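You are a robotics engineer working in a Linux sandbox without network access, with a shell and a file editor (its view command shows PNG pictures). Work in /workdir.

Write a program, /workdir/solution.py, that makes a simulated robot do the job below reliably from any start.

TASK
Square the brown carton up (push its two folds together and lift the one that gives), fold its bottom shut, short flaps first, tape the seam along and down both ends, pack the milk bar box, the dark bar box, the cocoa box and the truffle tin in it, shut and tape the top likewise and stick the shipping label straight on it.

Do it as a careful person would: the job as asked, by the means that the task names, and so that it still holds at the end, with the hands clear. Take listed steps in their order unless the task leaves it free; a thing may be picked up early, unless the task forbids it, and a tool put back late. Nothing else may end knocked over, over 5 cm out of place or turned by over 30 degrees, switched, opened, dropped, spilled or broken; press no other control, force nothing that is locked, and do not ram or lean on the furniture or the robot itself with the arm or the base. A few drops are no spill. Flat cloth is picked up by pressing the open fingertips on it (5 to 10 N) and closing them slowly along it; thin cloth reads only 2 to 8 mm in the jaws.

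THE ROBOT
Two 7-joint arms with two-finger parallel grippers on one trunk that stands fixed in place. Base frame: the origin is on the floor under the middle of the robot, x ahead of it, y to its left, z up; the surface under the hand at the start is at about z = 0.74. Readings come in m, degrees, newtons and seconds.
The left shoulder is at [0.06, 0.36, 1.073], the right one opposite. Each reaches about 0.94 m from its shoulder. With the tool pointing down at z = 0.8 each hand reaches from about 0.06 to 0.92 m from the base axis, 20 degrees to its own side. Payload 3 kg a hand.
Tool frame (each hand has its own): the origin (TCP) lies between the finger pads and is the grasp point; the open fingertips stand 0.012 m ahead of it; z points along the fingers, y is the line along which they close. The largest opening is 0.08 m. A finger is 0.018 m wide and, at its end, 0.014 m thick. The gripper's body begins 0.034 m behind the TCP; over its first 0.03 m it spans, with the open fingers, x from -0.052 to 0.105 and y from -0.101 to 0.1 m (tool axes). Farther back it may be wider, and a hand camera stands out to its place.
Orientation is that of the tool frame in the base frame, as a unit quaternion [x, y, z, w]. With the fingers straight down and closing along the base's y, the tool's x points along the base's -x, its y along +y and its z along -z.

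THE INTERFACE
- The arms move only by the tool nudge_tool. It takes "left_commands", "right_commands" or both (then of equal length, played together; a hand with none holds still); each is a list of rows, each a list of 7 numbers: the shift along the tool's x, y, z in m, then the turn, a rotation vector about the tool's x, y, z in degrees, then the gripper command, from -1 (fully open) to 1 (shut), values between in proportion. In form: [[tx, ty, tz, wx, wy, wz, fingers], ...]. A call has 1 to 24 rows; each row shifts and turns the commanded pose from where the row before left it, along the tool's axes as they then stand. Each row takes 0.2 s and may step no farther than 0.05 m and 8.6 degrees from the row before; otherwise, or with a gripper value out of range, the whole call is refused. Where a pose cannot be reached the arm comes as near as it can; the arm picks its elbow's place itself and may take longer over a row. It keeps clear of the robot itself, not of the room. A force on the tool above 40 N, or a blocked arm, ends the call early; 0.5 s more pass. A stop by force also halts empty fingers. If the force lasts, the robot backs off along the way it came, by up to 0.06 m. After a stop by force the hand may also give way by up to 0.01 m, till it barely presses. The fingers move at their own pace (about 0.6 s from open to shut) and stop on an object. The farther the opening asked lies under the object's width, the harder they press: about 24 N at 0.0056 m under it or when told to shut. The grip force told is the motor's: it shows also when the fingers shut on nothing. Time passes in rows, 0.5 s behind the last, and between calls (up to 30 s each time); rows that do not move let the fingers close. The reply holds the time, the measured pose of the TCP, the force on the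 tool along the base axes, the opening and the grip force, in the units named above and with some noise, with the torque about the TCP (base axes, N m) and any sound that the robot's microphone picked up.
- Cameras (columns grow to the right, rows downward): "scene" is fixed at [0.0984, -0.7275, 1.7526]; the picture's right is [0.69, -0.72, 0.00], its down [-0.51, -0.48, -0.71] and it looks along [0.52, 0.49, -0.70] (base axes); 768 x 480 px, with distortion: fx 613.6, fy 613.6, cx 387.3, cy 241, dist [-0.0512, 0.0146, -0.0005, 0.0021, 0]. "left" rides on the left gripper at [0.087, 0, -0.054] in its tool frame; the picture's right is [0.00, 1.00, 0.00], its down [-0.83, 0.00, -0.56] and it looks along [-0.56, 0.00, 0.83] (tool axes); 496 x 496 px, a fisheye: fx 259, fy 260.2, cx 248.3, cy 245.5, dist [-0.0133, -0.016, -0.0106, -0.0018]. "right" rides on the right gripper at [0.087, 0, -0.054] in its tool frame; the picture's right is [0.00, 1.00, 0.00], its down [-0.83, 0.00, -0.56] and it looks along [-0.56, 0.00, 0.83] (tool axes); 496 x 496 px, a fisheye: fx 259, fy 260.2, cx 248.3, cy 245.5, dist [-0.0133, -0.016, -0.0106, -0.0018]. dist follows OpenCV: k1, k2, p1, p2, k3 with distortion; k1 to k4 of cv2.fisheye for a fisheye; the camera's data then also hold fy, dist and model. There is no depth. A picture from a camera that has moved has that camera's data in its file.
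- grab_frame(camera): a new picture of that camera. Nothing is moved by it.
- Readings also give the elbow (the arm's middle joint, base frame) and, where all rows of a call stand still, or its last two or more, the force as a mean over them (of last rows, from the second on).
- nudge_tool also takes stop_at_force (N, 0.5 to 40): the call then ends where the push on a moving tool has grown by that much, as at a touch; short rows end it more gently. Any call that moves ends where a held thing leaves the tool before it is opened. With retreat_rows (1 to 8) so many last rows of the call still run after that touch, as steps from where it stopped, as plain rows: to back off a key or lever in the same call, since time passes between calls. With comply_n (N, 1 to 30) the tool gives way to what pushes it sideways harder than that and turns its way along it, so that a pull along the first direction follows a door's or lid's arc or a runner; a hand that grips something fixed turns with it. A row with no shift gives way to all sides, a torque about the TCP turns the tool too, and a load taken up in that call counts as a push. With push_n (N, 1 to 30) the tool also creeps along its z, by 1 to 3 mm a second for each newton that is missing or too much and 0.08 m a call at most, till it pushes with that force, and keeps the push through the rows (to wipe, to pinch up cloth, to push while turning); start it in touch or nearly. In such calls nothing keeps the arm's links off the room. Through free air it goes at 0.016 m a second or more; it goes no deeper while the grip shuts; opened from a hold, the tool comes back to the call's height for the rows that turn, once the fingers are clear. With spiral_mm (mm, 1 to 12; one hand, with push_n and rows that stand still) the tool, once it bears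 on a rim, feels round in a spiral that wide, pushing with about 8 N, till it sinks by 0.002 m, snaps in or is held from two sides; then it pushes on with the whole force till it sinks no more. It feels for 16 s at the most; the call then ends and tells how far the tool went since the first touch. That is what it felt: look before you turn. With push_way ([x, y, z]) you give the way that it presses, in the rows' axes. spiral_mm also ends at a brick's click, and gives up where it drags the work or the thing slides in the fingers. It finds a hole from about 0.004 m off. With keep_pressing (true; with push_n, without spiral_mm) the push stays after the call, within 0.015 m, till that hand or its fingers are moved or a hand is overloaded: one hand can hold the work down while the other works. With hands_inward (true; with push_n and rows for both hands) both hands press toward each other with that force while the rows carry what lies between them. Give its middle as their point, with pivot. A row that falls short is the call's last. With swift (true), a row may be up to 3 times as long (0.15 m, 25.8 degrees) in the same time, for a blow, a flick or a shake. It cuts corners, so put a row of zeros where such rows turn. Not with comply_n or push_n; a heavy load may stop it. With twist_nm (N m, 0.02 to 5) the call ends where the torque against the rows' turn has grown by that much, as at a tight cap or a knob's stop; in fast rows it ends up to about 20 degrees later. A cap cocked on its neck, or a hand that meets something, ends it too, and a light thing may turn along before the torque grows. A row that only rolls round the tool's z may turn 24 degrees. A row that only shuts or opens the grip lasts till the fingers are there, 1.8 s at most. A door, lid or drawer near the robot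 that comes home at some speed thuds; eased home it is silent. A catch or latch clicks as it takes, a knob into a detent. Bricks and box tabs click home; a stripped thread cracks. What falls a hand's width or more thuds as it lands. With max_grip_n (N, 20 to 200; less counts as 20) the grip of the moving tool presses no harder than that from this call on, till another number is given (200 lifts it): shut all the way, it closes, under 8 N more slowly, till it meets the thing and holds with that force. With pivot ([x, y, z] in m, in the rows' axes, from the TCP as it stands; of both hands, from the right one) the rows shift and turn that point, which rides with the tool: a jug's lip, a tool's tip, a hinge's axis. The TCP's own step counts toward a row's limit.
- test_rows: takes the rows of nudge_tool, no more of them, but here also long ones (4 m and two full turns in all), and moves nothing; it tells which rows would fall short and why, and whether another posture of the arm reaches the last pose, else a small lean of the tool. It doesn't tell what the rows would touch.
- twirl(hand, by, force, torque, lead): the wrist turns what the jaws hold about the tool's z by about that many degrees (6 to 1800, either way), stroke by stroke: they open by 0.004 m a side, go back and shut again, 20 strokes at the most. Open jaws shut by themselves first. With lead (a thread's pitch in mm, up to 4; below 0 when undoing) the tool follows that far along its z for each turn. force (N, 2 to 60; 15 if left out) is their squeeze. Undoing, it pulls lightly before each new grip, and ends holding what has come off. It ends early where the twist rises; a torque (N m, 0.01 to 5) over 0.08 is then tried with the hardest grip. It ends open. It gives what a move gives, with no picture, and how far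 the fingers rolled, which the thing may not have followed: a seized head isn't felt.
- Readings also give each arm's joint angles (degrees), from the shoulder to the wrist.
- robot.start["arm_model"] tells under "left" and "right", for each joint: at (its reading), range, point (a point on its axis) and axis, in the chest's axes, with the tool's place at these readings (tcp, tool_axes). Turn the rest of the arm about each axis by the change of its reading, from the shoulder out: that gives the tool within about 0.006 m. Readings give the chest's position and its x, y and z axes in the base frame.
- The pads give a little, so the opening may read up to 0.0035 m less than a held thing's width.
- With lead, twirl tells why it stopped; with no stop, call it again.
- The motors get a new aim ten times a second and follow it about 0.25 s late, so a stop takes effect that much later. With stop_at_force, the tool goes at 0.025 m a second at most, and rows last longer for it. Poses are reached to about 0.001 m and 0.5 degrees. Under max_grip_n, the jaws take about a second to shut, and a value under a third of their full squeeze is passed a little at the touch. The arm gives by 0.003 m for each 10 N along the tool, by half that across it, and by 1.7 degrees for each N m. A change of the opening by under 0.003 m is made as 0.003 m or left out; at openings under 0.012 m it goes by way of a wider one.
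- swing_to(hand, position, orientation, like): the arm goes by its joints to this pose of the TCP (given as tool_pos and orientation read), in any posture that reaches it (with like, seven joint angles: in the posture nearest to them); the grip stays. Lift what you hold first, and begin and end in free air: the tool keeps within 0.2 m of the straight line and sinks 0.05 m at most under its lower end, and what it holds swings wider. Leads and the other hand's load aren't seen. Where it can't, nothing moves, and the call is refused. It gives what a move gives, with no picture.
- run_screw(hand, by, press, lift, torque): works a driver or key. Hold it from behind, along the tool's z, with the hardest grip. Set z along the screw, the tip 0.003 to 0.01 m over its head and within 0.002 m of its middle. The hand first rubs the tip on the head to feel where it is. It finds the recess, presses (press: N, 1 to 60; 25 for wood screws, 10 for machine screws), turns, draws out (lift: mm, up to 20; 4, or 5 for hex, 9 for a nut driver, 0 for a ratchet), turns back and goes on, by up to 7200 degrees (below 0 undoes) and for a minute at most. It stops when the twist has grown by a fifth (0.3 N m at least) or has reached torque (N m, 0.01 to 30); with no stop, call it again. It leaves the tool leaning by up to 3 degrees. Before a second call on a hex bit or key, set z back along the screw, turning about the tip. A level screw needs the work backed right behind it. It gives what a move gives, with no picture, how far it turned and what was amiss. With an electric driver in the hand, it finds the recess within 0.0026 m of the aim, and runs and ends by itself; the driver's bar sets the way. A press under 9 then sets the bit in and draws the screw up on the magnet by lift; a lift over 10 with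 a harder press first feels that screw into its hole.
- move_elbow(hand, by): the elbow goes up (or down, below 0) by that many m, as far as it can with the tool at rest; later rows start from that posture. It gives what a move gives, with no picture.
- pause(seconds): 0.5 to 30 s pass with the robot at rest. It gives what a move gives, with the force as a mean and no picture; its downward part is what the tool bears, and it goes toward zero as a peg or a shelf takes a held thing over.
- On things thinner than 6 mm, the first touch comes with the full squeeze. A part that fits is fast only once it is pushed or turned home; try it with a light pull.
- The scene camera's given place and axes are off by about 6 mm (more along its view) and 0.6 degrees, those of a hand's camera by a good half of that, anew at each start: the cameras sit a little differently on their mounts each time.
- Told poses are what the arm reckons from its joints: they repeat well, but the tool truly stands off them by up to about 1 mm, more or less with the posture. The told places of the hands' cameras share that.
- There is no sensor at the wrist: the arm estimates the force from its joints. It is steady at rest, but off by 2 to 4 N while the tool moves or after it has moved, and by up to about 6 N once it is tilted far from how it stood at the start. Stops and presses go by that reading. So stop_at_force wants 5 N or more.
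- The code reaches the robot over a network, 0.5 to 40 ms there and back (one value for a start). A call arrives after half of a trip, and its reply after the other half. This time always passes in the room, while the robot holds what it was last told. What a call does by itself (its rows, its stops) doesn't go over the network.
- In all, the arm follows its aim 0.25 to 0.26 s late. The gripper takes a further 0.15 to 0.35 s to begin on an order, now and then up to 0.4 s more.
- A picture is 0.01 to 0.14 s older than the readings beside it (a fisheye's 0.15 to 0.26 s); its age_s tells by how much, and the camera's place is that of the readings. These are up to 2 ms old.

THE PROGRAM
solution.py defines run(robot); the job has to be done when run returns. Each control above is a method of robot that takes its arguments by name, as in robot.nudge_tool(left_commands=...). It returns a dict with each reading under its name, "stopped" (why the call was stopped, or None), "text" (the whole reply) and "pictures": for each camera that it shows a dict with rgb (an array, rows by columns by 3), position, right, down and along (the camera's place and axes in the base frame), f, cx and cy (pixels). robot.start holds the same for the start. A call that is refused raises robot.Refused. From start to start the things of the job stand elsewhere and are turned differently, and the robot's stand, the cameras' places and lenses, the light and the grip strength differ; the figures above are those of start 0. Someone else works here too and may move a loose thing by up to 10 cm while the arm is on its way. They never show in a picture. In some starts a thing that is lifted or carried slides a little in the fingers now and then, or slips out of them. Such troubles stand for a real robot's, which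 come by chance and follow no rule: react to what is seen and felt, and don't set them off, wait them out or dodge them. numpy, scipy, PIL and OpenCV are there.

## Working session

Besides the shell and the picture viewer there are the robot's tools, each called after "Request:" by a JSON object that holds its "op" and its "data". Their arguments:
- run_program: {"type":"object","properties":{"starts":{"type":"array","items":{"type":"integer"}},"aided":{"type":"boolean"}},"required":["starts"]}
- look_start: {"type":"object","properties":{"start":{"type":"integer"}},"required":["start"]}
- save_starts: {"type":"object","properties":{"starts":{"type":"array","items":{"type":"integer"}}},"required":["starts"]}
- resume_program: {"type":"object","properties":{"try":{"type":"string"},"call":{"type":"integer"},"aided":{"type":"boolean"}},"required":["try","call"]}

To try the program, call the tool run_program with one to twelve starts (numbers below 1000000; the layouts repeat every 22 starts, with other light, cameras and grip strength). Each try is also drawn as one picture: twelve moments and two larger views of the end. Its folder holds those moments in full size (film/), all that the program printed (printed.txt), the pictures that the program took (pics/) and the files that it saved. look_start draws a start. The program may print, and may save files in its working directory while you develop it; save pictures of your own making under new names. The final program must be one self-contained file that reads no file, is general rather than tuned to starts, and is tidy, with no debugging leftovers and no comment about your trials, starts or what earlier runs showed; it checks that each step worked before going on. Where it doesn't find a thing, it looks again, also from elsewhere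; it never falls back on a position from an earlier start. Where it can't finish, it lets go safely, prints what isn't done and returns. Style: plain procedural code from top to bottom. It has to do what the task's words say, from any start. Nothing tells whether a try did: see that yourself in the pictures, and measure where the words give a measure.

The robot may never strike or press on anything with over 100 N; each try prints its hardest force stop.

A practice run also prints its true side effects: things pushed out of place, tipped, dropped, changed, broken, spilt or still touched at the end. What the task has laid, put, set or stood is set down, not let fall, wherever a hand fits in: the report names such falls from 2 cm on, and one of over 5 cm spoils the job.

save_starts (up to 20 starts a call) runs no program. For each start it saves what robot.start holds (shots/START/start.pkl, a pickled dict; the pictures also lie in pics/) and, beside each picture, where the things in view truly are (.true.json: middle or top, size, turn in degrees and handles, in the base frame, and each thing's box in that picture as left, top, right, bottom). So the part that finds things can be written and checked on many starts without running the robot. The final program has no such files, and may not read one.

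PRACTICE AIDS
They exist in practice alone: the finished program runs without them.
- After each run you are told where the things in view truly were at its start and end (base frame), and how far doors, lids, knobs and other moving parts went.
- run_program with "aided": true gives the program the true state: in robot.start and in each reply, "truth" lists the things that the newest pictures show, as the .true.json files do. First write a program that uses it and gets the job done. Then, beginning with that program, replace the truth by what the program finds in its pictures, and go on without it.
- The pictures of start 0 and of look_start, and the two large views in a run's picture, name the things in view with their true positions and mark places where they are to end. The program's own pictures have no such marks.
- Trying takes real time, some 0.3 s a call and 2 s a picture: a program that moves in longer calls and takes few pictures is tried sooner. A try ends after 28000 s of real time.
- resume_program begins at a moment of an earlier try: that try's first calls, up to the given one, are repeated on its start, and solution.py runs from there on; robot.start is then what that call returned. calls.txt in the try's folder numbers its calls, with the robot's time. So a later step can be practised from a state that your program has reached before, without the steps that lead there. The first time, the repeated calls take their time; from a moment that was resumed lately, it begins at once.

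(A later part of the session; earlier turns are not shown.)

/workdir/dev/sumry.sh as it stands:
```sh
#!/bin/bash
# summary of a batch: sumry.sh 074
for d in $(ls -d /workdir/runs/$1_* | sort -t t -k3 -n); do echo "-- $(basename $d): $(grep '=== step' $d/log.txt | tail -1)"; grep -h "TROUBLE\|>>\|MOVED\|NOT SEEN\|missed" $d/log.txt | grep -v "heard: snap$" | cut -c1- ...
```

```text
truly, at the start (base frame, m): brown carton middle [0.726, -0.138, 0.742], turned -97.0 degrees; milk bar box middle [0.606, 0.102, 0.758], turned 65.0 degrees; brown carton inside top [0.682, -0.133, 0.818], turned -97.0 degrees; dark bar box middle [0.747, 0.096, 0.758], turned -97.0 degrees; cocoa box middle [0.744, 0.204, 0.758], turned 2.0 degrees; truffle tin middle [0.602, 0.218, 0.758], turned -46.0 degrees; shipping label middle [0.888, 0.114, 0.815], turned -103.0 degrees; brown carton back bottom flap middle [0.62, -0.277, 0.751], turned to 0.0 degrees (shut 90.0, open 0.0); brown carton back wall middle [0.709, -0.287, 0.751], turned to 178.0 degrees (shut 90.0, open 0.0); brown carton front bottom flap middle [0.638, -0.128, 0.742], turned to 0.0 degrees (shut 90.0, open 0.0); brown carton left bottom flap middle [0.646, -0.094, 0.748], turned to 0.0 degrees (shut 90.0, open 0.0); brown carton left wall middle [0.73, -0.103, 0.748], turned to 2.0 degrees (shut 90.0, open 0.0); brown carton back top flap middle [0.797, -0.298, 0.751], turned to 0.0 degrees (shut 90.0, open 0.0); brown carton front top flap middle [0.814, -0.149, 0.742], turned to 0.0 degrees (shut 90.0, open 0.0); brown carton left top flap middle [0.815, -0.113, 0.748], turned to 0.0 degrees (shut 90.0, open 0.0); red tape gun middle [0.76, -0.475, 0.769], turned 3.0 degrees
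truly, at the end (base frame, m): brown carton middle [0.668, -0.28, 0.792], turned 164.0 degrees; shipping label middle [0.69, -0.169, 0.845], turned -106.0 degrees; brown carton front top flap middle [0.678, -0.244, 0.843], turned to 90.1 degrees (shut 90.0, open 0.0); brown carton right top flap middle [0.615, -0.185, 0.839], turned to 89.8 degrees (shut 90.0, open 0.0); brown carton back top flap middle [0.694, -0.168, 0.843], turned to 90.1 degrees (shut 90.0, open 0.0); brown carton right wall middle [0.578, -0.176, 0.792], turned to 88.3 degrees (shut 90.0, open 0.0); brown carton back wall middle [0.705, -0.131, 0.792], turned to 91.7 degrees (shut 90.0, open 0.0)
truly, parts that move: brown carton back bottom flap turns from 90 (shut) to 0 (open) degrees: 0 at the start, -60.9 to 90.3 on the way, 90 at the end; brown carton back wall turns from 90 (shut) to 0 (open) degrees: 178 at the start, 45.5 to 178 on the way, 91.7 at the end; brown carton front bottom flap turns from 90 (shut) to 0 (open) degrees: 0 at the start, -61 to 90.3 on the way, 90 at the end; brown carton left bottom flap turns from 90 (shut) to 0 (open) degrees: 0 at the start, 0 to 122.3 on the way, 89.7 at the end; brown carton left wall turns from 90 (shut) to 0 (open) degrees: 2 at the start, 2 to 134.5 on the way, 88.3 at the end; brown carton back top flap turns from 90 (shut) to 0 (open) degrees: 0 at the start, -61.8 to 90.3 on the way, 90.1 at the end; brown carton front top flap turns from 90 (shut) to 0 (open) degrees: 0 at the start, -80.4 to 90.3 on the way, 90.1 at the end; brown carton left top flap turns from 90 (shut) to 0 (open) degrees: 0 at the start, -89 to 132.5 on the way, 89.8 at the end
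tape_seam: the tape does not hold all along
The carton is packed, taped and labelled.

start 11: the program ran to its end; ended at 1065 s after 649 calls; force stops 0; side effects: none; picture: runs/074_start11/film.png
truly, at the start (base frame, m): brown carton middle [0.724, -0.2, 0.742], turned -84.0 degrees; milk bar box middle [0.609, 0.029, 0.758], turned 110.0 degrees; brown carton inside top [0.679, -0.204, 0.818], turned -84.0 degrees; dark bar box middle [0.73, 0.03, 0.758], turned 166.0 degrees; cocoa box middle [0.711, 0.191, 0.758], turned 106.0 degrees; truffle tin middle [0.608, 0.157, 0.758], turned -12.0 degrees; shipping label middle [0.909, 0.049, 0.815], turned -90.0 degrees; brown carton back bottom flap middle [0.65, -0.358, 0.751], turned to 0.0 degrees (shut 90.0, open 0.0); brown carton back wall middle [0.739, -0.349, 0.751], turned to 178.0 degrees (shut 90.0, open 0.0); brown carton front bottom flap middle [0.635, -0.208, 0.742], turned to 0.0 degrees (shut 90.0, open 0.0); brown carton left bottom flap middle [0.636, -0.173, 0.748], turned to 0.0 degrees (shut 90.0, open 0.0); brown carton left wall middle [0.72, -0.165, 0.748], turned to 2.0 degrees (shut 90.0, open 0.0); brown carton back top flap middle [0.827, -0.34, 0.751], turned to 0.0 degrees (shut 90.0, open 0.0); brown carton front top flap middle [0.812, -0.191, 0.742], turned to 0.0 degrees (shut 90.0, open 0.0); brown carton left top flap middle [0.805, -0.156, 0.748], turned to 0.0 degrees (shut 90.0, open 0.0); red tape gun middle [0.819, -0.595, 0.769], turned -14.0 degrees
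truly, at the end (base frame, m): brown carton middle [0.666, -0.273, 0.792], turned 161.0 degrees; shipping label middle [0.693, -0.163, 0.845], turned -109.0 degrees; brown carton front top flap middle [0.678, -0.237, 0.843], turned to 90.2 degrees (shut 90.0, open 0.0); brown carton right top flap middle [0.618, -0.174, 0.839], turned to 89.9 degrees (shut 90.0, open 0.0); brown carton back top flap middle [0.696, -0.161, 0.843], turned to 90.2 degrees (shut 90.0, open 0.0); brown carton left top flap middle [0.756, -0.224, 0.839], turned to 89.9 degrees (shut 90.0, open 0.0); brown carton right wall middle [0.581, -0.163, 0.792], turned to 87.5 degrees (shut 90.0, open 0.0); brown carton back wall middle [0.708, -0.125, 0.792], turned to 92.5 degrees (shut 90.0, open 0.0); brown carton left wall middle [0.793, -0.234, 0.792], turned to 87.5 degrees (shut 90.0, open 0.0)
truly, parts that move: brown carton back bottom flap turns from 90 (shut) to 0 (open) degrees: 0 at the start, -61.9 to 90.3 on the way, 90 at the end; brown carton back wall turns from 90 (shut) to 0 (open) degrees: 178 at the start, 45.5 to 178 on the way, 92.5 at the end; brown carton front bottom flap turns from 90 (shut) to 0 (open) degrees: 0 at the start, -61.7 to 90.3 on the way, 90.1 at the end; brown carton left bottom flap turns from 90 (shut) to 0 (open) degrees: 0 at the start, 0 to 123 on the way, 89.7 at the end; brown carton left wall turns from 90 (shut) to 0 (open) degrees: 2 at the start, 2 to 134.5 on the way, 87.5 at the end; brown carton back top flap turns from 90 (shut) to 0 (open) degrees: 0 at the start, -61.6 to 90.3 on the way, 90.2 at the end; brown carton front top flap turns from 90 (shut) to 0 (open) degrees: 0 at the start, -80 to 90.3 on the way, 90.2 at the end; brown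 carton left top flap turns from 90 (shut) to 0 (open) degrees: 0 at the start, -89.3 to 130.1 on the way, 89.9 at the end
pack: a move was stopped: stopped in row 13 (left hand): the held thing left the tool; the commanded pose is now the measured one
The carton is packed, taped and labelled.

start 12: the program ran to its end; ended at 211 s after 153 calls; force stops 1, the hardest at 40 N; side effects: none; picture: runs/074_start12/film.png
truly, at the start (base frame, m): brown carton middle [0.732, -0.157, 0.742], turned -94.0 degrees; milk bar box middle [0.641, 0.049, 0.758], turned 100.0 degrees; brown carton inside top [0.687, -0.154, 0.818], turned -94.0 degrees; dark bar box middle [0.76, 0.071, 0.758], turned 165.0 degrees; cocoa box middle [0.837, 0.226, 0.758], turned -38.0 degrees; truffle tin middle [0.71, 0.228, 0.758], turned -72.0 degrees; shipping label middle [0.88, 0.1, 0.815], turned -90.0 degrees; brown carton left bottom flap middle [0.65, -0.116, 0.748], turned to 0.0 degrees (shut 90.0, open 0.0); brown carton front bottom flap middle [0.643, -0.15, 0.742], turned to 0.0 degrees (shut 90.0, open 0.0); brown carton back bottom flap middle [0.632, -0.3, 0.751], turned to 0.0 degrees (shut 90.0, open 0.0); brown carton left wall middle [0.734, -0.122, 0.748], turned to 2.0 degrees (shut 90.0, open 0.0); brown carton right bottom flap middle [0.634, -0.335, 0.744], turned to -0.0 degrees (shut 90.0, open 0.0); brown carton back wall middle [0.721, -0.306, 0.751], turned to 178.0 degrees (shut 90.0, open 0.0); brown carton right wall middle [0.718, -0.342, 0.744], turned to 2.0 degrees (shut 90.0, open 0.0); brown carton left top flap middle [0.819, -0.128, 0.748], turned to 0.0 degrees (shut 90.0, open 0.0); brown carton front top flap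 middle [0.82, -0.164, 0.742], turned to 0.0 degrees (shut 90.0, open 0.0)
truly, at the end (base frame, m): brown carton middle [0.009, -0.377, 0.098], turned -155.0 degrees; milk bar box middle [0.651, 0.085, 0.758], turned 99.0 degrees; brown carton inside top [0.028, -0.417, 0.021], turned -155.0 degrees; dark bar box middle [0.76, 0.071, 0.758], turned 165.0 degrees; cocoa box middle [0.837, 0.226, 0.758], turned -38.0 degrees; truffle tin middle [0.71, 0.228, 0.758], turned -72.0 degrees; shipping label middle [0.88, 0.1, 0.815], turned -90.0 degrees
truly, parts that move: brown carton left bottom flap turns from 90 (shut) to 0 (open) degrees: 0 at the start, 0 to 0.7 on the way, 0.7 at the end; brown carton front bottom flap turns from 90 (shut) to 0 (open) degrees: 0 at the start, 0 to 0.1 on the way, 0.1 at the end; brown carton back bottom flap turns from 90 (shut) to 0 (open) degrees: 0 at the start, 0 to 0.3 on the way, 0.3 at the end; brown carton left wall turns from 90 (shut) to 0 (open) degrees: 2 at the start, 2 to 95.9 on the way, 36.9 at the end; brown carton right bottom flap turns from 90 (shut) to 0 (open) degrees: -0 at the start, -0 to 1.1 on the way, 1.1 at the end; brown carton back wall turns from 90 (shut) to 0 (open) degrees: 178 at the start, 84.1 to 178 on the way, 143.1 at the end; brown carton right wall turns from 90 (shut) to 0 (open) degrees: 2 at the start, 2 to 95.9 on the way, 36.9 at the end; brown carton left top flap turns from 90 (shut) to 0 (open) degrees: 0 at the start, 0 to 0.1 on the way, 0.1 at the end
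erect: a move was stopped: stopped in row 8 (left hand): the force on the tool passed its limit at 40 N (the readings are from after the stop); the commanded pose is now the measured one
erect: a pose is out of reach
Stopped, since the carton is not to be seen. Not done: opening the carton, squaring it up, folding the short bottom flaps, folding the long bottom flaps, taping the bottom, turning the carton over, opening its top, packing the milk bar box, packing the dark bar box, packing the cocoa box, packing the truffle tin, folding the short top flaps, sliding the carton back, folding the long top flaps, taping the top, sticking the label on.

start 13: the program ran to its end; ended at 1147 s after 685 calls; force stops 0; side effects: none; picture: runs/074_start13/film.png
truly, at the start (base frame, m): milk bar box middle [0.666, 0.006, 0.758], turned -111.0 degrees; brown carton inside top [0.675, -0.177, 0.818], turned -106.0 degrees; dark bar box middle [0.763, 0.044, 0.758], turned 103.0 degrees; cocoa box middle [0.75, 0.247, 0.758], turned 126.0 degrees; truffle tin middle [0.639, 0.156, 0.758], turned 87.0 degrees; shipping label middle [0.875, 0.068, 0.815], turned -121.0 degrees; brown carton back bottom flap middle [0.591, -0.309, 0.751], turned to 0.0 degrees (shut 90.0, open 0.0); brown carton front bottom flap middle [0.633, -0.165, 0.742], turned to 0.0 degrees (shut 90.0, open 0.0); brown carton left bottom flap middle [0.646, -0.132, 0.748], turned to 0.0 degrees (shut 90.0, open 0.0); brown carton right bottom flap middle [0.585, -0.344, 0.744], turned to -0.0 degrees (shut 90.0, open 0.0); brown carton back wall middle [0.676, -0.334, 0.751], turned to 178.0 degrees (shut 90.0, open 0.0); brown carton left wall middle [0.728, -0.156, 0.748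], turned to 2.0 degrees (shut 90.0, open 0.0); brown carton right wall middle [0.666, -0.368, 0.744], turned to 2.0 degrees (shut 90.0, open 0.0); brown carton back top flap middle [0.761, -0.359, 0.751], turned to 0.0 degrees (shut 90.0, open 0.0); brown carton front top flap middle [0.803, -0.215, 0.742], turned to 0.0 degrees (shut 90.0, open 0.0); brown carton left top flap middle [0.809, -0.18, 0.748], turned to 0.0 degrees (shut 90.0, open 0.0)
truly, at the end (base frame, m): brown carton middle [0.666, -0.272, 0.792], turned 161.0 degrees; shipping label middle [0.695, -0.162, 0.845], turned -109.0 degrees; brown carton front top flap middle [0.678, -0.236, 0.843], turned to 90.2 degrees (shut 90.0, open 0.0); brown carton right top flap middle [0.618, -0.173, 0.839], turned to 89.9 degrees (shut 90.0, open 0.0); brown carton back top flap middle [0.697, -0.161, 0.843], turned to 90.2 degrees (shut 90.0, open 0.0); brown carton left top flap middle [0.757, -0.223, 0.839], turned to 89.9 degrees (shut 90.0, open 0.0); brown carton right wall middle [0.582, -0.162, 0.792], turned to 87.5 degrees (shut 90.0, open 0.0); brown carton back wall middle [0.709, -0.124, 0.792], turned to 92.5 degrees (shut 90.0, open 0.0); brown carton left wall middle [0.794, -0.234, 0.792], turned to 87.5 degrees (shut 90.0, open 0.0)
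truly, parts that move: brown carton back bottom flap turns from 90 (shut) to 0 (open) degrees: 0 at the start, -61.5 to 90.3 on the way, 90 at the end; brown carton front bottom flap turns from 90 (shut) to 0 (open) degrees: 0 at the start, -61.6 to 90.3 on the way, 90 at the end; brown carton left bottom flap turns from 90 (shut) to 0 (open) degrees: 0 at the start, 0 to 123.3 on the way, 89.7 at the end; brown carton right bottom flap turns from 90 (shut) to 0 (open) degrees: -0 at the start, -0 to 129.2 on the way, 89.7 at the end; brown carton back wall turns from 90 (shut) to 0 (open) degrees: 178 at the start, 46 to 178 on the way, 92.5 at the end; brown carton left wall turns from 90 (shut) to 0 (open) degrees: 2 at the start, 2 to 134 on the way, 87.5 at the end; brown carton right wall turns from 90 (shut) to 0 (open) degrees: 2 at the start, 2 to 134 on the way, 87.5 at the end; brown carton back top flap turns from 90 (shut) to 0 (open) degrees: 0 at the start, -61.5 to 90.3 on the way, 90.2 at the end
tape_seam: a move was stopped: stopped in row 6 (right hand): the held thing left the tool; the commanded pose is now the measured one
The carton is packed, taped and labelled.

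start 15: the program ran to its end; ended at 1119 s after 693 calls; force stops 1, the hardest at 40 N; side effects: none; picture: runs/074_start15/film.png
truly, at the start (base frame, m): brown carton middle [0.733, -0.249, 0.742], turned -105.0 degrees; milk bar box middle [0.612, -0.054, 0.758], turned 168.0 degrees; brown carton inside top [0.69, -0.237, 0.818], turned -105.0 degrees; dark bar box middle [0.629, 0.101, 0.758], turned 88.0 degrees; cocoa box middle [0.759, 0.147, 0.758], turned 29.0 degrees; truffle tin middle [0.753, 0.037, 0.758], turned 132.0 degrees; shipping label middle [0.858, -0.004, 0.815], turned -89.0 degrees; brown carton back bottom flap middle [0.608, -0.37, 0.751], turned to 0.0 degrees (shut 90.0, open 0.0); brown carton right bottom flap middle [0.602, -0.404, 0.744], turned to -0.0 degrees (shut 90.0, open 0.0); brown carton front bottom flap middle [0.647, -0.225, 0.742], turned to 0.0 degrees (shut 90.0, open 0.0); brown carton left bottom flap middle [0.66, -0.192, 0.748], turned to 0.0 degrees (shut 90.0, open 0.0); brown carton back wall middle [0.693, -0.393, 0.751], turned to 178.0 degrees (shut 90.0, open 0.0); brown carton left wall middle [0.742, -0.215, 0.748], turned to 2.0 degrees (shut 90.0, open 0.0); brown carton back top flap middle [0.779, -0.417, 0.751], turned to 0.0 degrees (shut 90.0, open 0.0); brown carton front top flap middle [0.819, -0.272, 0.742], turned to 0.0 degrees (shut 90.0, open 0.0); brown carton left top flap middle [0.824, -0.237, 0.748], turned to 0.0 degrees (shut 90.0, open 0.0)
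truly, at the end (base frame, m): brown carton middle [0.665, -0.271, 0.792], turned 161.0 degrees; shipping label middle [0.694, -0.162, 0.845], turned -109.0 degrees; brown carton front top flap middle [0.678, -0.235, 0.843], turned to 90.2 degrees (shut 90.0, open 0.0); brown carton right top flap middle [0.618, -0.172, 0.839], turned to 89.9 degrees (shut 90.0, open 0.0); brown carton back top flap middle [0.697, -0.16, 0.843], turned to 90.2 degrees (shut 90.0, open 0.0); brown carton left top flap middle [0.757, -0.223, 0.839], turned to 89.9 degrees (shut 90.0, open 0.0); brown carton right wall middle [0.582, -0.161, 0.792], turned to 87.6 degrees (shut 90.0, open 0.0); brown carton back wall middle [0.71, -0.124, 0.792], turned to 92.4 degrees (shut 90.0, open 0.0); brown carton left wall middle [0.793, -0.234, 0.792], turned to 87.6 degrees (shut 90.0, open 0.0)
truly, parts that move: brown carton back bottom flap turns from 90 (shut) to 0 (open) degrees: 0 at the start, -62.6 to 90.3 on the way, 90 at the end; brown carton right bottom flap turns from 90 (shut) to 0 (open) degrees: -0 at the start, -0 to 130 on the way, 89.7 at the end; brown carton front bottom flap turns from 90 (shut) to 0 (open) degrees: 0 at the start, -61.6 to 90.3 on the way, 90 at the end; brown carton left bottom flap turns from 90 (shut) to 0 (open) degrees: 0 at the start, 0 to 124.7 on the way, 89.7 at the end; brown carton back wall turns from 90 (shut) to 0 (open) degrees: 178 at the start, 45 to 178 on the way, 92.4 at the end; brown carton left wall turns from 90 (shut) to 0 (open) degrees: 2 at the start, 2 to 135 on the way, 87.6 at the end; brown carton back top flap turns from 90 (shut) to 0 (open) degrees: 0 at the start, -62.2 to 90.3 on the way, 90.2 at the end; brown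 carton front top flap turns from 90 (shut) to 0 (open) degrees: 0 at the start, -80.4 to 90.3 on the way, 90.2 at the end
make_room: a move was stopped: stopped in row 2 (left hand): the held thing left the tool; the commanded pose is now the measured one
tape_seam: the tape gun has slid in the jaws
stick_label: a move was stopped: stopped in row 1 (left hand): the force on the tool passed its limit at 40 N (the readings are from after the stop); the commanded pose is now the measured one
The carton is packed, taped and labelled.

start 16: the program ran to its end; ended at 407 s after 268 calls; force stops 0; side effects: none; picture: runs/074_start16/film.png
truly, at the start (base frame, m): brown carton middle [0.667, -0.185, 0.742], turned -88.0 degrees; milk bar box middle [0.634, 0.059, 0.758], turned 135.0 degrees; brown carton inside top [0.623, -0.187, 0.818], turned -88.0 degrees; dark bar box middle [0.764, 0.0, 0.758], turned -165.0 degrees; cocoa box middle [0.858, 0.211, 0.758], turned -155.0 degrees; truffle tin middle [0.712, 0.261, 0.758], turned 69.0 degrees; shipping label middle [0.904, 0.036, 0.815], turned -104.0 degrees; chocolate fence middle [0.67, 0.78, 0.762], turned -90.0 degrees; chocolate fence middle [0.62, 0.87, 0.762], turned -90.0 degrees; upper tree half middle [0.72, 0.78, 0.794], turned -90.0 degrees; small slotted board middle [0.67, 0.83, 0.746], turned -90.0 degrees; chocolate fence middle [0.67, 0.87, 0.762], turned -90.0 degrees; brown carton left bottom flap middle [0.581, -0.153, 0.748], turned to 0.0 degrees (shut 90.0, open 0.0); brown carton front bottom flap middle [0.579, -0.189, 0.742], turned to 0.0 degrees (shut 90.0, open 0.0); lower tree half middle [0.72, 0.87, 0.787], turned -90.0 degrees; brown carton back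 bottom flap middle [0.585, -0.338, 0.751], turned to 0.0 degrees (shut 90.0, open 0.0)
truly, at the end (base frame, m): brown carton middle [0.656, -0.278, 0.866], turned -18.0 degrees; milk bar box middle [0.634, 0.059, 0.758], turned 135.0 degrees; brown carton inside top [0.679, -0.204, 0.911], turned -18.0 degrees; dark bar box middle [0.767, 0.062, 0.758], turned 165.0 degrees; cocoa box middle [0.858, 0.211, 0.758], turned -155.0 degrees; truffle tin middle [0.712, 0.261, 0.758], turned 69.0 degrees; shipping label middle [0.904, 0.036, 0.815], turned -104.0 degrees; brown carton left bottom flap middle [0.612, -0.184, 0.914], turned to 88.6 degrees (shut 90.0, open 0.0); brown carton back bottom flap middle [0.7, -0.16, 0.943], turned to 48.1 degrees (shut 90.0, open 0.0); brown carton front bottom flap middle [0.665, -0.251, 0.943], turned to 47.5 degrees (shut 90.0, open 0.0); brown carton left wall middle [0.576, -0.171, 0.866], turned to 87.7 degrees (shut 90.0, open 0.0); brown carton back wall middle [0.708, -0.133, 0.866], turned to 92.3 degrees (shut 90.0, open 0.0); brown carton front top flap middle [0.656, -0.277, 0.778], turned to 1.2 degrees (shut 90.0, open 0.0); brown carton right bottom flap middle [0.753, -0.226, 0.914], turned to 88.6 degrees (shut 90.0, open 0.0); brown carton left top flap middle [0.576, -0.171, 0.782], turned to -0.1 degrees (shut 90.0, open 0.0); brown carton right wall middle [0.789, -0.239, 0.866], turned to 87.7 degrees (shut 90.0, open 0.0)
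truly, parts that move: brown carton left bottom flap turns from 90 (shut) to 0 (open) degrees: 0 at the start, 0 to 122.3 on the way, 88.6 at the end; brown carton front bottom flap turns from 90 (shut) to 0 (open) degrees: 0 at the start, -61.4 to 87.3 on the way, 47.5 at the end; brown carton back bottom flap turns from 90 (shut) to 0 (open) degrees: 0 at the start, -61.4 to 83.9 on the way, 48.1 at the end; brown carton left wall turns from 90 (shut) to 0 (open) degrees: 2 at the start, 2 to 135 on the way, 87.7 at the end; brown carton right bottom flap turns from 90 (shut) to 0 (open) degrees: -0 at the start, -0 to 129.3 on the way, 88.6 at the end; brown carton back wall turns from 90 (shut) to 0 (open) degrees: 178 at the start, 45 to 178 on the way, 92.3 at the end; brown carton right wall turns from 90 (shut) to 0 (open) degrees: 2 at the start, 2 to 135 on the way, 87.7 at the end; brown carton right top flap turns from 90 (shut) to 0 (open) degrees: -0 at the start, -0 to 0.5 on the way, 0.5 at the end
tape_seam: a move was stopped: stopped in row 16 (right hand): the held thing left the tool; the commanded pose is now the measured one
tape_seam: the tape gun is not to be seen
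tape_seam: the tape gun is not to be seen
tape_seam: the tape gun is not to be seen
Stopped, since the tape gun is not to be seen. Not done: taping the bottom, turning the carton over, opening its top, packing the milk bar box, packing the dark bar box, packing the cocoa box, packing the truffle tin, folding the short top flaps, sliding the carton back, folding the long top flaps, taping the top, sticking the label on.

start 17: the program ran to its end; ended at 1012 s after 600 calls; force stops 0; side effects: none; picture: runs/074_start17/film.png
truly, at the start (base frame, m): brown carton middle [0.746, -0.183, 0.742], turned -103.0 degrees; milk bar box middle [0.626, 0.053, 0.758], turned 130.0 degrees; brown carton inside top [0.702, -0.173, 0.818], turned -103.0 degrees; dark bar box middle [0.763, 0.004, 0.758], turned 101.0 degrees; cocoa box middle [0.764, 0.173, 0.758], turned -64.0 degrees; truffle tin middle [0.644, 0.233, 0.758], turned 41.0 degrees; shipping label middle [0.876, 0.06, 0.815], turned -92.0 degrees; brown carton back bottom flap middle [0.626, -0.309, 0.751], turned to 0.0 degrees (shut 90.0, open 0.0); brown carton right bottom flap middle [0.622, -0.344, 0.744], turned to -0.0 degrees (shut 90.0, open 0.0); brown carton front bottom flap middle [0.659, -0.163, 0.742], turned to 0.0 degrees (shut 90.0, open 0.0); brown carton left bottom flap middle [0.671, -0.13, 0.748], turned to 0.0 degrees (shut 90.0, open 0.0); brown carton back wall middle [0.712, -0.329, 0.751], turned to 178.0 degrees (shut 90.0, open 0.0); brown carton right wall middle [0.705, -0.364, 0.744], turned to 2.0 degrees (shut 90.0, open 0.0); brown carton left wall middle [0.754, -0.149, 0.748], turned to 2.0 degrees (shut 90.0, open 0.0); brown carton back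 top flap middle [0.799, -0.349, 0.751], turned to 0.0 degrees (shut 90.0, open 0.0); brown carton right top flap middle [0.787, -0.382, 0.744], turned to -0.0 degrees (shut 90.0, open 0.0)
truly, at the end (base frame, m): brown carton middle [0.663, -0.274, 0.792], turned 161.0 degrees; shipping label middle [0.698, -0.167, 0.845], turned -109.0 degrees; brown carton front top flap middle [0.675, -0.238, 0.843], turned to 90.2 degrees (shut 90.0, open 0.0); brown carton right top flap middle [0.615, -0.175, 0.839], turned to 89.9 degrees (shut 90.0, open 0.0); brown carton back top flap middle [0.694, -0.162, 0.843], turned to 90.2 degrees (shut 90.0, open 0.0); brown carton left top flap middle [0.754, -0.225, 0.839], turned to 89.9 degrees (shut 90.0, open 0.0); brown carton right wall middle [0.579, -0.164, 0.792], turned to 87.5 degrees (shut 90.0, open 0.0); brown carton back wall middle [0.706, -0.126, 0.792], turned to 92.5 degrees (shut 90.0, open 0.0); brown carton left wall middle [0.791, -0.236, 0.792], turned to 87.5 degrees (shut 90.0, open 0.0)
truly, parts that move: brown carton back bottom flap turns from 90 (shut) to 0 (open) degrees: 0 at the start, -62.1 to 90.3 on the way, 90 at the end; brown carton right bottom flap turns from 90 (shut) to 0 (open) degrees: -0 at the start, -0 to 130.9 on the way, 89.7 at the end; brown carton front bottom flap turns from 90 (shut) to 0 (open) degrees: 0 at the start, -61.9 to 90.3 on the way, 90 at the end; brown carton left bottom flap turns from 90 (shut) to 0 (open) degrees: 0 at the start, 0 to 123.4 on the way, 89.7 at the end; brown carton back wall turns from 90 (shut) to 0 (open) degrees: 178 at the start, 46.1 to 178 on the way, 92.5 at the end; brown carton right wall turns from 90 (shut) to 0 (open)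 degrees: 2 at the start, 2 to 133.9 on the way, 87.5 at the end; brown carton left wall turns from 90 (shut) to 0 (open) degrees: 2 at the start, 2 to 133.9 on the way, 87.5 at the end; brown carton back top flap turns from 90 (shut) to 0 (open) degrees: 0 at the start, -61.4 to 90.3 on the way, 90.2 at the end
The carton is packed, taped and labelled.

start 18: the program ran to its end; ended at 1061 s after 603 calls; force stops 0; side effects: none; picture: runs/074_start18/film.png
truly, at the start (base frame, m): brown carton middle [0.758, -0.193, 0.742], turned -103.0 degrees; milk bar box middle [0.753, 0.143, 0.758], turned 15.0 degrees; brown carton inside top [0.715, -0.182, 0.818], turned -103.0 degrees; dark bar box middle [0.681, 0.031, 0.758], turned 62.0 degrees; cocoa box middle [0.762, 0.265, 0.758], turned 162.0 degrees; truffle tin middle [0.602, 0.138, 0.758], turned -7.0 degrees; shipping label middle [0.9, 0.054, 0.815], turned -100.0 degrees; brown carton front bottom flap middle [0.672, -0.172, 0.742], turned to 0.0 degrees (shut 90.0, open 0.0); brown carton left bottom flap middle [0.684, -0.139, 0.748], turned to 0.0 degrees (shut 90.0, open 0.0); brown carton back bottom flap middle [0.638, -0.318, 0.751], turned to 0.0 degrees (shut 90.0, open 0.0); brown carton right bottom flap middle [0.633, -0.353, 0.744], turned to -0.0 degrees (shut 90.0, open 0.0); brown carton left wall middle [0.767, -0.158, 0.748], turned to 2.0 degrees (shut 90.0, open 0.0); brown carton back wall middle [0.724, -0.338, 0.751], turned to 178.0 degrees (shut 90.0, open 0.0); brown carton right wall middle [0.716, -0.373, 0.744], turned to 2.0 degrees (shut 90.0, open 0.0); brown carton left top flap middle [0.849, -0.178, 0.748], turned to 0.0 degrees (shut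 90.0, open 0.0); brown carton front top flap middle [0.845, -0.213, 0.742], turned to 0.0 degrees (shut 90.0, open 0.0)
truly, at the end (base frame, m): brown carton middle [0.666, -0.272, 0.792], turned 161.0 degrees; shipping label middle [0.693, -0.164, 0.845], turned -109.0 degrees; brown carton front top flap middle [0.678, -0.236, 0.843], turned to 90.1 degrees (shut 90.0, open 0.0); brown carton right top flap middle [0.619, -0.175, 0.839], turned to 89.8 degrees (shut 90.0, open 0.0); brown carton back top flap middle [0.699, -0.162, 0.843], turned to 90.1 degrees (shut 90.0, open 0.0); brown carton right wall middle [0.582, -0.163, 0.792], turned to 88.4 degrees (shut 90.0, open 0.0); brown carton left top flap middle [0.758, -0.223, 0.839], turned to 89.8 degrees (shut 90.0, open 0.0); brown carton back wall middle [0.711, -0.126, 0.792], turned to 91.6 degrees (shut 90.0, open 0.0); brown carton left wall middle [0.794, -0.235, 0.792], turned to 88.4 degrees (shut 90.0, open 0.0)
truly, parts that move: brown carton front bottom flap turns from 90 (shut) to 0 (open) degrees: 0 at the start, -61.3 to 90.3 on the way, 90 at the end; brown carton left bottom flap turns from 90 (shut) to 0 (open) degrees: 0 at the start, 0 to 122.6 on the way, 89.7 at the end; brown carton back bottom flap turns from 90 (shut) to 0 (open) degrees: 0 at the start, -61.8 to 90.3 on the way, 90 at the end; brown carton right bottom flap turns from 90 (shut) to 0 (open) degrees: -0 at the start, -0 to 129.6 on the way, 89.7 at the end; brown carton left wall turns from 90 (shut) to 0 (open) degrees: 2 at the start, 2 to 135 on the way, 88.4 at the end; brown carton back wall turns from 90 (shut) to 0 (open) degrees: 178 at the start, 45 to 178 on the way, 91.6 at the end; brown carton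 right wall turns from 90 (shut) to 0 (open) degrees: 2 at the start, 2 to 135 on the way, 88.4 at the end; brown carton left top flap turns from 90 (shut) to 0 (open) degrees: 0 at the start, -89.4 to 131.5 on the way, 89.8 at the end
The carton is packed, taped and labelled.

start 19: the program ran to its end; ended at 1043 s after 624 calls; force stops 0; side effects: none; picture: runs/074_start19/film.png
truly, at the start (base frame, m): brown carton middle [0.73, -0.175, 0.742], turned -90.0 degrees; milk bar box middle [0.603, 0.048, 0.758], turned -75.0 degrees; brown carton inside top [0.685, -0.175, 0.818], turned -90.0 degrees; dark bar box middle [0.687, 0.228, 0.758], turned -33.0 degrees; cocoa box middle [0.799, 0.175, 0.758], turned -68.0 degrees; truffle tin middle [0.71, 0.04, 0.758], turned 24.0 degrees; shipping label middle [0.88, 0.05, 0.815], turned -90.0 degrees; brown carton back bottom flap middle [0.641, -0.325, 0.751], turned to 0.0 degrees (shut 90.0, open 0.0); brown carton front bottom flap middle [0.641, -0.175, 0.742], turned to 0.0 degrees (shut 90.0, open 0.0); brown carton left bottom flap middle [0.645, -0.14, 0.748], turned to 0.0 degrees (shut 90.0, open 0.0); brown carton back wall middle [0.73, -0.325, 0.751], turned to 178.0 degrees (shut 90.0, open 0.0); brown carton left wall middle [0.73, -0.14, 0.748], turned to 2.0 degrees (shut 90.0, open 0.0); brown carton back top flap middle [0.819, -0.325, 0.751], turned to 0.0 degrees (shut 90.0, open 0.0); brown carton front top flap middle [0.819, -0.175, 0.742], turned to 0.0 degrees (shut 90.0, open 0.0); brown carton left top flap middle [0.815, -0.14, 0.748], turned to 0.0 degrees (shut 90.0, open 0.0)
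truly, at the end (base frame, m): brown carton middle [0.666, -0.273, 0.792], turned 162.0 degrees; shipping label middle [0.691, -0.164, 0.845], turned -109.0 degrees; brown carton front top flap middle [0.678, -0.237, 0.843], turned to 90.2 degrees (shut 90.0, open 0.0); brown carton right top flap middle [0.617, -0.175, 0.839], turned to 89.9 degrees (shut 90.0, open 0.0); brown carton back top flap middle [0.696, -0.162, 0.843], turned to 90.2 degrees (shut 90.0, open 0.0); brown carton left top flap middle [0.757, -0.224, 0.839], turned to 89.9 degrees (shut 90.0, open 0.0); brown carton right wall middle [0.581, -0.164, 0.792], turned to 87.5 degrees (shut 90.0, open 0.0); brown carton back wall middle [0.708, -0.126, 0.792], turned to 92.5 degrees (shut 90.0, open 0.0)
truly, parts that move: brown carton back bottom flap turns from 90 (shut) to 0 (open) degrees: 0 at the start, -61.3 to 90.3 on the way, 90 at the end; brown carton front bottom flap turns from 90 (shut) to 0 (open) degrees: 0 at the start, -61.7 to 90.3 on the way, 90 at the end; brown carton left bottom flap turns from 90 (shut) to 0 (open) degrees: 0 at the start, -0.7 to 122.9 on the way, 89.7 at the end; brown carton back wall turns from 90 (shut) to 0 (open) degrees: 178 at the start, 46.1 to 178 on the way, 92.5 at the end; brown carton left wall turns from 90 (shut) to 0 (open) degrees: 2 at the start, 2 to 133.9 on the way, 87.5 at the end; brown carton back top flap turns from 90 (shut) to 0 (open) degrees: 0 at the start, -60.9 to 90.3 on the way, 90.2 at the end; brown carton front top flap turns from 90 (shut) to 0 (open) degrees: 0 at the start, -79.6 to 90.3 on the way, 90.2 at the end; brown carton left top flap turns from 90 (shut) to 0 (open) degrees: 0 at the start, -88.6 to 131.8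 on the way, 89.9 at the end
The carton is packed, taped and labelled.
```

```bash
cd /workdir; dev/sumry.sh 074
```

```text
-- 074_start1: #647 === step 18 end t=1107
#30 MOVED milk bar box [0.628, 0.01, 0.758] 97.0 [0.595, -0.034, 0.758] 100.0
#33 missed milk bar box dp[-0.1 -0.4 -0.5] dr[ 0.  -0.2  0.4] F[ 0  0 -1] g68.0/0
#93 MOVED brown carton [0.734, -0.224, 0.742] -109.0 [0.65, -0.211, 0.742] -86.0
#130 lying NOT SEEN q0.20
#136 MOVED brown carton [0.648, -0.301, 0.87] -45.0 [0.67, -0.304, 0.87] -45.0
#138 MOVED brown carton [0.671, -0.305, 0.87] -45.0 [0.617, -0.282, 0.87] -45.0
#156 >> left hand out of reach, approached as far as the arm can: row 12 (row 12: the arm would meet the other arm; short by 0.006 m and 0.0 degrees)
#186 TROUBLE expect:23 < fold_long_flaps:1011 < attempt:1660 a long flap stands up
-- 074_start3: #640 === step 18 end t=1090
#104 MOVED brown carton [0.738, -0.21, 0.742] -83.0 [0.655, -0.211, 0.742] -83.0
#141 lying NOT SEEN q0.14
#147 MOVED brown carton [0.649, -0.301, 0.869] -44.0 [0.672, -0.305, 0.87] -44.0
#149 MOVED brown carton [0.672, -0.305, 0.87] -44.0 [0.618, -0.282, 0.87] -44.0
#290 MOVED brown carton [0.662, -0.27, 0.886] -17.0 [0.65, -0.268, 0.884] 168.0
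#309 MOVED brown carton [0.64, -0.263, 0.792] 175.0 [0.599, -0.228, 0.793] 145.0
#479 MOVED brown carton [0.597, -0.23, 0.792] 142.0 [0.665, -0.273, 0.792] 162.0
#479 MOVED milk bar box [0.674, -0.217, 0.765] 51.0 [0.733, -0.235, 0.765] 70.0
-- 074_start4: #714 === step 18 end t=1189
#38 >> stopped in row 6 (left hand): the held thing left the tool; the commanded pose is now the measured one
#38 TROUBLE expect:23 < go:184 < go_one:194 < set_down:747 < move_good:1467 < <genexpr>:1491 < make_room:1491 < attempt:1660 a move was stopped: stopped in row 6 (left hand): the held thing left the t
#93 MOVED brown carton [0.692, -0.07, 0.742] -80.0 [0.652, -0.207, 0.742] -80.0
#137 lying NOT SEEN q0.13
#143 MOVED brown carton [0.646, -0.302, 0.87] -44.0 [0.669, -0.305, 0.87] -44.0
#145 MOVED brown carton [0.669, -0.305, 0.87] -44.0 [0.616, -0.283, 0.87] -44.0
#299 MOVED brown carton [0.647, -0.266, 0.792] 175.0 [0.599, -0.228, 0.793] 145.0
#466 MOVED brown carton [0.598, -0.23, 0.792] 143.0 [0.664, -0.274, 0.792] 162.0
-- 074_start6: #715 === step 18 end t=1176
#92 MOVED brown carton [0.726, -0.138, 0.742] -97.0 [0.65, -0.208, 0.742] -84.0
#101 MOVED brown carton [0.653, -0.245, 0.825] -84.0 [0.692, -0.253, 0.826] -61.0
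#129 lying NOT SEEN q0.23
#135 MOVED brown carton [0.648, -0.3, 0.87] -45.0 [0.667, -0.303, 0.871] -45.0
#137 MOVED brown carton [0.667, -0.303, 0.871] -45.0 [0.614, -0.28, 0.871] -45.0
#151 box NOT SEEN q0.36
#176 MOVED brown carton [0.661, -0.274, 0.866] -17.0 [0.657, -0.286, 0.866] -17.0
#298 MOVED brown carton [0.646, -0.265, 0.792] 175.0 [0.598, -0.227, 0.793] 145.0
-- 074_start11: #649 === step 18 end t=1065
#87 MOVED brown carton [0.724, -0.2, 0.742] -84.0 [0.66, -0.209, 0.742] -85.0
#124 lying NOT SEEN q0.11
#130 MOVED brown carton [0.649, -0.304, 0.869] -44.0 [0.672, -0.307, 0.87] -44.0
#132 MOVED brown carton [0.672, -0.307, 0.87] -44.0 [0.618, -0.285, 0.87] -44.0
#292 MOVED brown carton [0.645, -0.266, 0.792] 175.0 [0.601, -0.229, 0.792] 145.0
#423 >> heard: thud
#423 >> stopped in row 13 (left hand): the held thing left the tool; the commanded pose is now the measured one
#423 TROUBLE expect:23 < go:184 < go_one:194 < travel:220 < stow:1512 < pack:1545 < attempt:1660 a move was stopped: stopped in row 13 (left hand): the held thing left the tool; the commanded pose is 
-- 074_start12: #74 === step 2 opening the carton t=97
#92 MOVED brown carton [0.732, -0.157, 0.742] -94.0 [0.656, -0.207, 0.742] -85.0
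#97 >> stopped in row 8 (left hand): the force on the tool passed its limit at 40 N (the readings are from after the stop); the commanded pose is now the measured one
#97 TROUBLE expect:23 < go:184 < go_both:198 < open_flat:848 < erect:905 < attempt:1660 a move was stopped: stopped in row 8 (left hand): the force on the tool passed its limit at 40 N (the readings a
#126 >> left hand out of reach, approached as far as the arm can: row 3 (row 3: joint 4 at its end (1 is at the shoulder); short by 0.011 m and 0.0 degrees)
#126 TROUBLE expect:23 < go:187 < go_both:198 < open_flat:854 < erect:905 < attempt:1660 a pose is out of reach
#132 >> heard: thud
#133 >> heard: thud
#141 lying NOT SEEN q0.18
-- 074_start13: #685 === step 18 end t=1147
#48 MOVED dark bar box [0.763, 0.043, 0.758] 103.0 [0.754, 0.086, 0.758] 103.0
#118 MOVED brown carton [0.718, -0.19, 0.742] -106.0 [0.66, -0.207, 0.742] -89.0
#155 lying NOT SEEN q0.22
#161 MOVED brown carton [0.648, -0.301, 0.87] -44.0 [0.671, -0.305, 0.87] -44.0
#163 MOVED brown carton [0.671, -0.305, 0.87] -44.0 [0.617, -0.283, 0.869] -44.0
#321 MOVED brown carton [0.643, -0.268, 0.792] 175.0 [0.601, -0.23, 0.792] 145.0
#490 MOVED brown carton [0.598, -0.231, 0.792] 142.0 [0.665, -0.274, 0.792] 162.0
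#490 MOVED milk bar box [0.673, -0.221, 0.765] -129.0 [0.733, -0.239, 0.765] -109.0
-- 074_start15: #693 === step 18 end t=1119
#36 >> stopped in row 2 (left hand): the held thing left the tool; the commanded pose is now the measured one
#36 TROUBLE expect:23 < go:184 < rise:725 < take_good:1450 < move_good:1465 < <genexpr>:1491 < make_room:1491 < attempt:1660 a move was stopped: stopped in row 2 (left hand): the held thing left the t
#96 MOVED brown carton [0.733, -0.249, 0.742] -105.0 [0.657, -0.215, 0.742] -90.0
#146 lying NOT SEEN q0.22
#152 MOVED brown carton [0.65, -0.302, 0.87] -44.0 [0.673, -0.305, 0.87] -44.0
#154 MOVED brown carton [0.673, -0.305, 0.87] -44.0 [0.619, -0.284, 0.87] -44.0
#310 MOVED brown carton [0.642, -0.265, 0.792] 175.0 [0.6, -0.229, 0.793] 145.0
#480 MOVED brown carton [0.598, -0.23, 0.792] 142.0 [0.665, -0.274, 0.792] 162.0
-- 074_start16: #164 === step 6 taping the bottom t=280
#71 MOVED brown carton [0.667, -0.185, 0.742] -88.0 [0.655, -0.207, 0.742] -85.0
#108 lying NOT SEEN q0.12
#114 MOVED brown carton [0.649, -0.301, 0.87] -45.0 [0.672, -0.304, 0.87] -45.0
#116 MOVED brown carton [0.672, -0.304, 0.87] -45.0 [0.618, -0.282, 0.87] -45.0
#149 MOVED brown carton [0.659, -0.271, 0.866] -18.0 [0.656, -0.283, 0.866] -17.0
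#178 >> heard: thud, thud
#178 >> stopped in row 16 (right hand): the held thing left the tool; the commanded pose is now the measured one
#178 TROUBLE expect:23 < go:184 < go_one:194 < travel:220 < tape_seam:1172 < attempt:1660 a move was stopped: stopped in row 16 (right hand): the held thing left the tool; the commanded pose is now th
-- 074_start17: #600 === step 18 end t=1012
#71 MOVED brown carton [0.746, -0.183, 0.742] -103.0 [0.655, -0.208, 0.742] -87.0
#108 lying NOT SEEN q0.13
#114 MOVED brown carton [0.648, -0.299, 0.87] -45.0 [0.67, -0.302, 0.869] -44.0
#116 MOVED brown carton [0.67, -0.302, 0.869] -44.0 [0.617, -0.28, 0.87] -45.0
#276 MOVED brown carton [0.644, -0.266, 0.792] 175.0 [0.599, -0.227, 0.793] 145.0
#444 MOVED brown carton [0.6, -0.231, 0.792] 142.0 [0.663, -0.274, 0.792] 162.0
#444 MOVED milk bar box [0.683, -0.216, 0.765] 51.0 [0.736, -0.233, 0.765] 71.0
#444 MOVED dark bar box [0.589, -0.146, 0.765] 52.0 [0.624, -0.198, 0.765] 72.0
-- 074_start18: #603 === step 18 end t=1061
#71 MOVED brown carton [0.758, -0.193, 0.742] -103.0 [0.659, -0.208, 0.742] -88.0
#108 lying NOT SEEN q0.09
#114 MOVED brown carton [0.65, -0.301, 0.87] -44.0 [0.673, -0.303, 0.87] -44.0
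#116 MOVED brown carton [0.673, -0.303, 0.87] -44.0 [0.619, -0.282, 0.87] -44.0
#272 MOVED brown carton [0.642, -0.266, 0.792] 175.0 [0.601, -0.229, 0.792] 145.0
#441 MOVED brown carton [0.599, -0.23, 0.792] 143.0 [0.665, -0.273, 0.792] 161.0
#441 MOVED milk bar box [0.677, -0.218, 0.765] -127.0 [0.736, -0.238, 0.765] -109.0
#441 MOVED dark bar box [0.585, -0.148, 0.765] 55.0 [0.626, -0.2, 0.765] 73.0
-- 074_start19: #624 === step 18 end t=1043
#92 MOVED brown carton [0.73, -0.175, 0.742] -90.0 [0.651, -0.21, 0.742] -84.0
#129 lying NOT SEEN q0.21
#135 MOVED brown carton [0.647, -0.303, 0.871] -44.0 [0.669, -0.306, 0.87] -44.0
#137 MOVED brown carton [0.67, -0.306, 0.87] -44.0 [0.616, -0.283, 0.87] -44.0
#296 MOVED brown carton [0.642, -0.267, 0.792] 175.0 [0.6, -0.229, 0.793] 145.0
#464 MOVED brown carton [0.6, -0.233, 0.792] 142.0 [0.665, -0.274, 0.792] 162.0
#464 MOVED milk bar box [0.679, -0.218, 0.765] -128.0 [0.735, -0.234, 0.765] -108.0
#464 MOVED dark bar box [0.587, -0.151, 0.765] -126.0 [0.626, -0.201, 0.765] -106.0
```

```bash
cd /workdir && sed -i 's/| grep -v "heard: snap$"/| grep -v "heard: snap$\\|MOVED brown\\|lying NOT SEEN\\|MOVED.*0\\.7[69][1-58]\\]\\|>> stopped"/' dev/sumry.sh && sed -i 's/TROUBLE\\|/TROUBLE\\|/' dev/sumry.sh; sed -n '/step 2/,$p' runs/074_start12/log.txt | cut -c1-330 | grep -v "^#[0-9]* .*{'brown" ; echo; sed -n '/step 6/,$p' runs/074_start16/log.txt | head -14 | cut -c1-250
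```

```text
#74 === step 2 opening the carton t=97
#80 drag dp[1.4 0.9 2.8] dr[ 0.2  0.  -0.1] F[1 4 5] g79.6/0 0.0098
#88 lying (0.654 -0.207 4) e(-1.8 0.5 -0.3) q0.98 a2
#92 MOVED brown carton [0.732, -0.157, 0.742] -94.0 [0.656, -0.207, 0.742] -85.0
#95 lying (0.656 -0.208 4) e(0.2 -0.3 -0.2) q0.71 a2
#97 >> stopped in row 8 (left hand): the force on the tool passed its limit at 40 N (the readings are from after the stop); the commanded pose is now the measured one
#97 TROUBLE expect:23 < go:184 < go_both:198 < open_flat:848 < erect:905 < attempt:1660 a move was stopped: stopped in row 8 (left hand): the force on the tool passed its limit at 40 N (the readings are from after the stop); the commanded pose is now the measured one
#97 dp[0. 0. 0.] dr[0. 0. 0.] F[ 0 -1  0] g79.7/0 [ 25  60  15  75 -18  47 -39] dp[0. 0. 0.] dr[0. 0. 0.] F[ 1 -2  2] g79.6/0 [ -10   42    0  107    0   30 -105]
#111 lying (0.654 -0.207 4) e(-1.6 0.5 -0.3) q0.98 a2
#118 lying (0.656 -0.208 4) e(0.4 -0.7 -0.3) q0.68 a2
#126 >> left hand out of reach, approached as far as the arm can: row 3 (row 3: joint 4 at its end (1 is at the shoulder); short by 0.011 m and 0.0 degrees)
#126 LIMIT left [41, 84, 21, 5, -21, 91, -18]
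#126 TROUBLE expect:23 < go:187 < go_both:198 < open_flat:854 < erect:905 < attempt:1660 a pose is out of reach
#126 dp[0. 0. 0.] dr[0. 0. 0.] F[-4  3  6] g79.7/0 [ 40  84  21   5 -21  91 -17] dp[0. 0. 0.] dr[0. 0. 0.] F[ 2 -4  4] g79.6/0 [  -8   46    5   79   -5   53 -121]
#132 >> heard: thud
#133 >> heard: thud
#135 swing left [ 0.543 -0.103  1.159] [-10  66 104  82 -72  99  32] [43 14  0 88  0 69 -1]
#141 lying NOT SEEN q0.18
#141 box NOT SEEN q0.09
#147 lying NOT SEEN q0.14
#147 box NOT SEEN q0.16
#153 lying NOT SEEN q0.15
#153 box NOT SEEN q0.15

#164 === step 6 taping the bottom t=280
#168 gun (0.781 -0.598 22) e(-1.6 -1.2 0.8) q0.96 face 1
#172 gun hover [ 2.7  0.3 -0.4] q0.99
#174 gun grip dp[0.6 0.1 0.2] dr[ 0.2 -0.3 -0.1] F[0 0 2] g22.0/21
#178 >> heard: thud, thud
#178 >> stopped in row 16 (right hand): the held thing left the tool; the commanded pose is now the measured one
#178 TROUBLE expect:23 < go:184 < go_one:194 < travel:220 < tape_seam:1172 < attempt:1660 a move was stopped: stopped in row 16 (right hand): the held thing left the tool; the commanded pose is now the measured one
#178 dp[-0.5 -0.3  0. ] dr[ 0.  -0.  -0.3] F[-2 -1  0] g80.0/0 [ 4  9 38 98 -6 66  0] dp[0. 0. 0.] dr[0. 0. 0.] F[ 1  3 -1] g0.0/16 [-31  27   9  90  57  76  28]
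#179 KB=48 FB=48 FT=1 LB=89 LW=88 RB=89 RT=0 {'brown': ([0.656, -0.278, 0.866], -18.0, 90), 'milk ': ([0.634, 0.059, 0.758], 135.0, 0), 'dark ': ([0.767, 0.062, 0.758], 165.0, 0), 'cocoa': ([0.858, 0.211, 0.758], -155.0, 0), 'truff': ([0.712, 0.261, 
#189 box (0.680 -0.206 -18) e(-2.3 -0.3 0.3) q0.87 a88 [82 77 47 47] true a88 [89, 89, 48, 48]
#193    face 1 None 0.00
#193    face -1 [  0.928  -0.431 -99.313] 0.00
#193 gun NOT SEEN q0.62
#196    face 1 None 0.00
```

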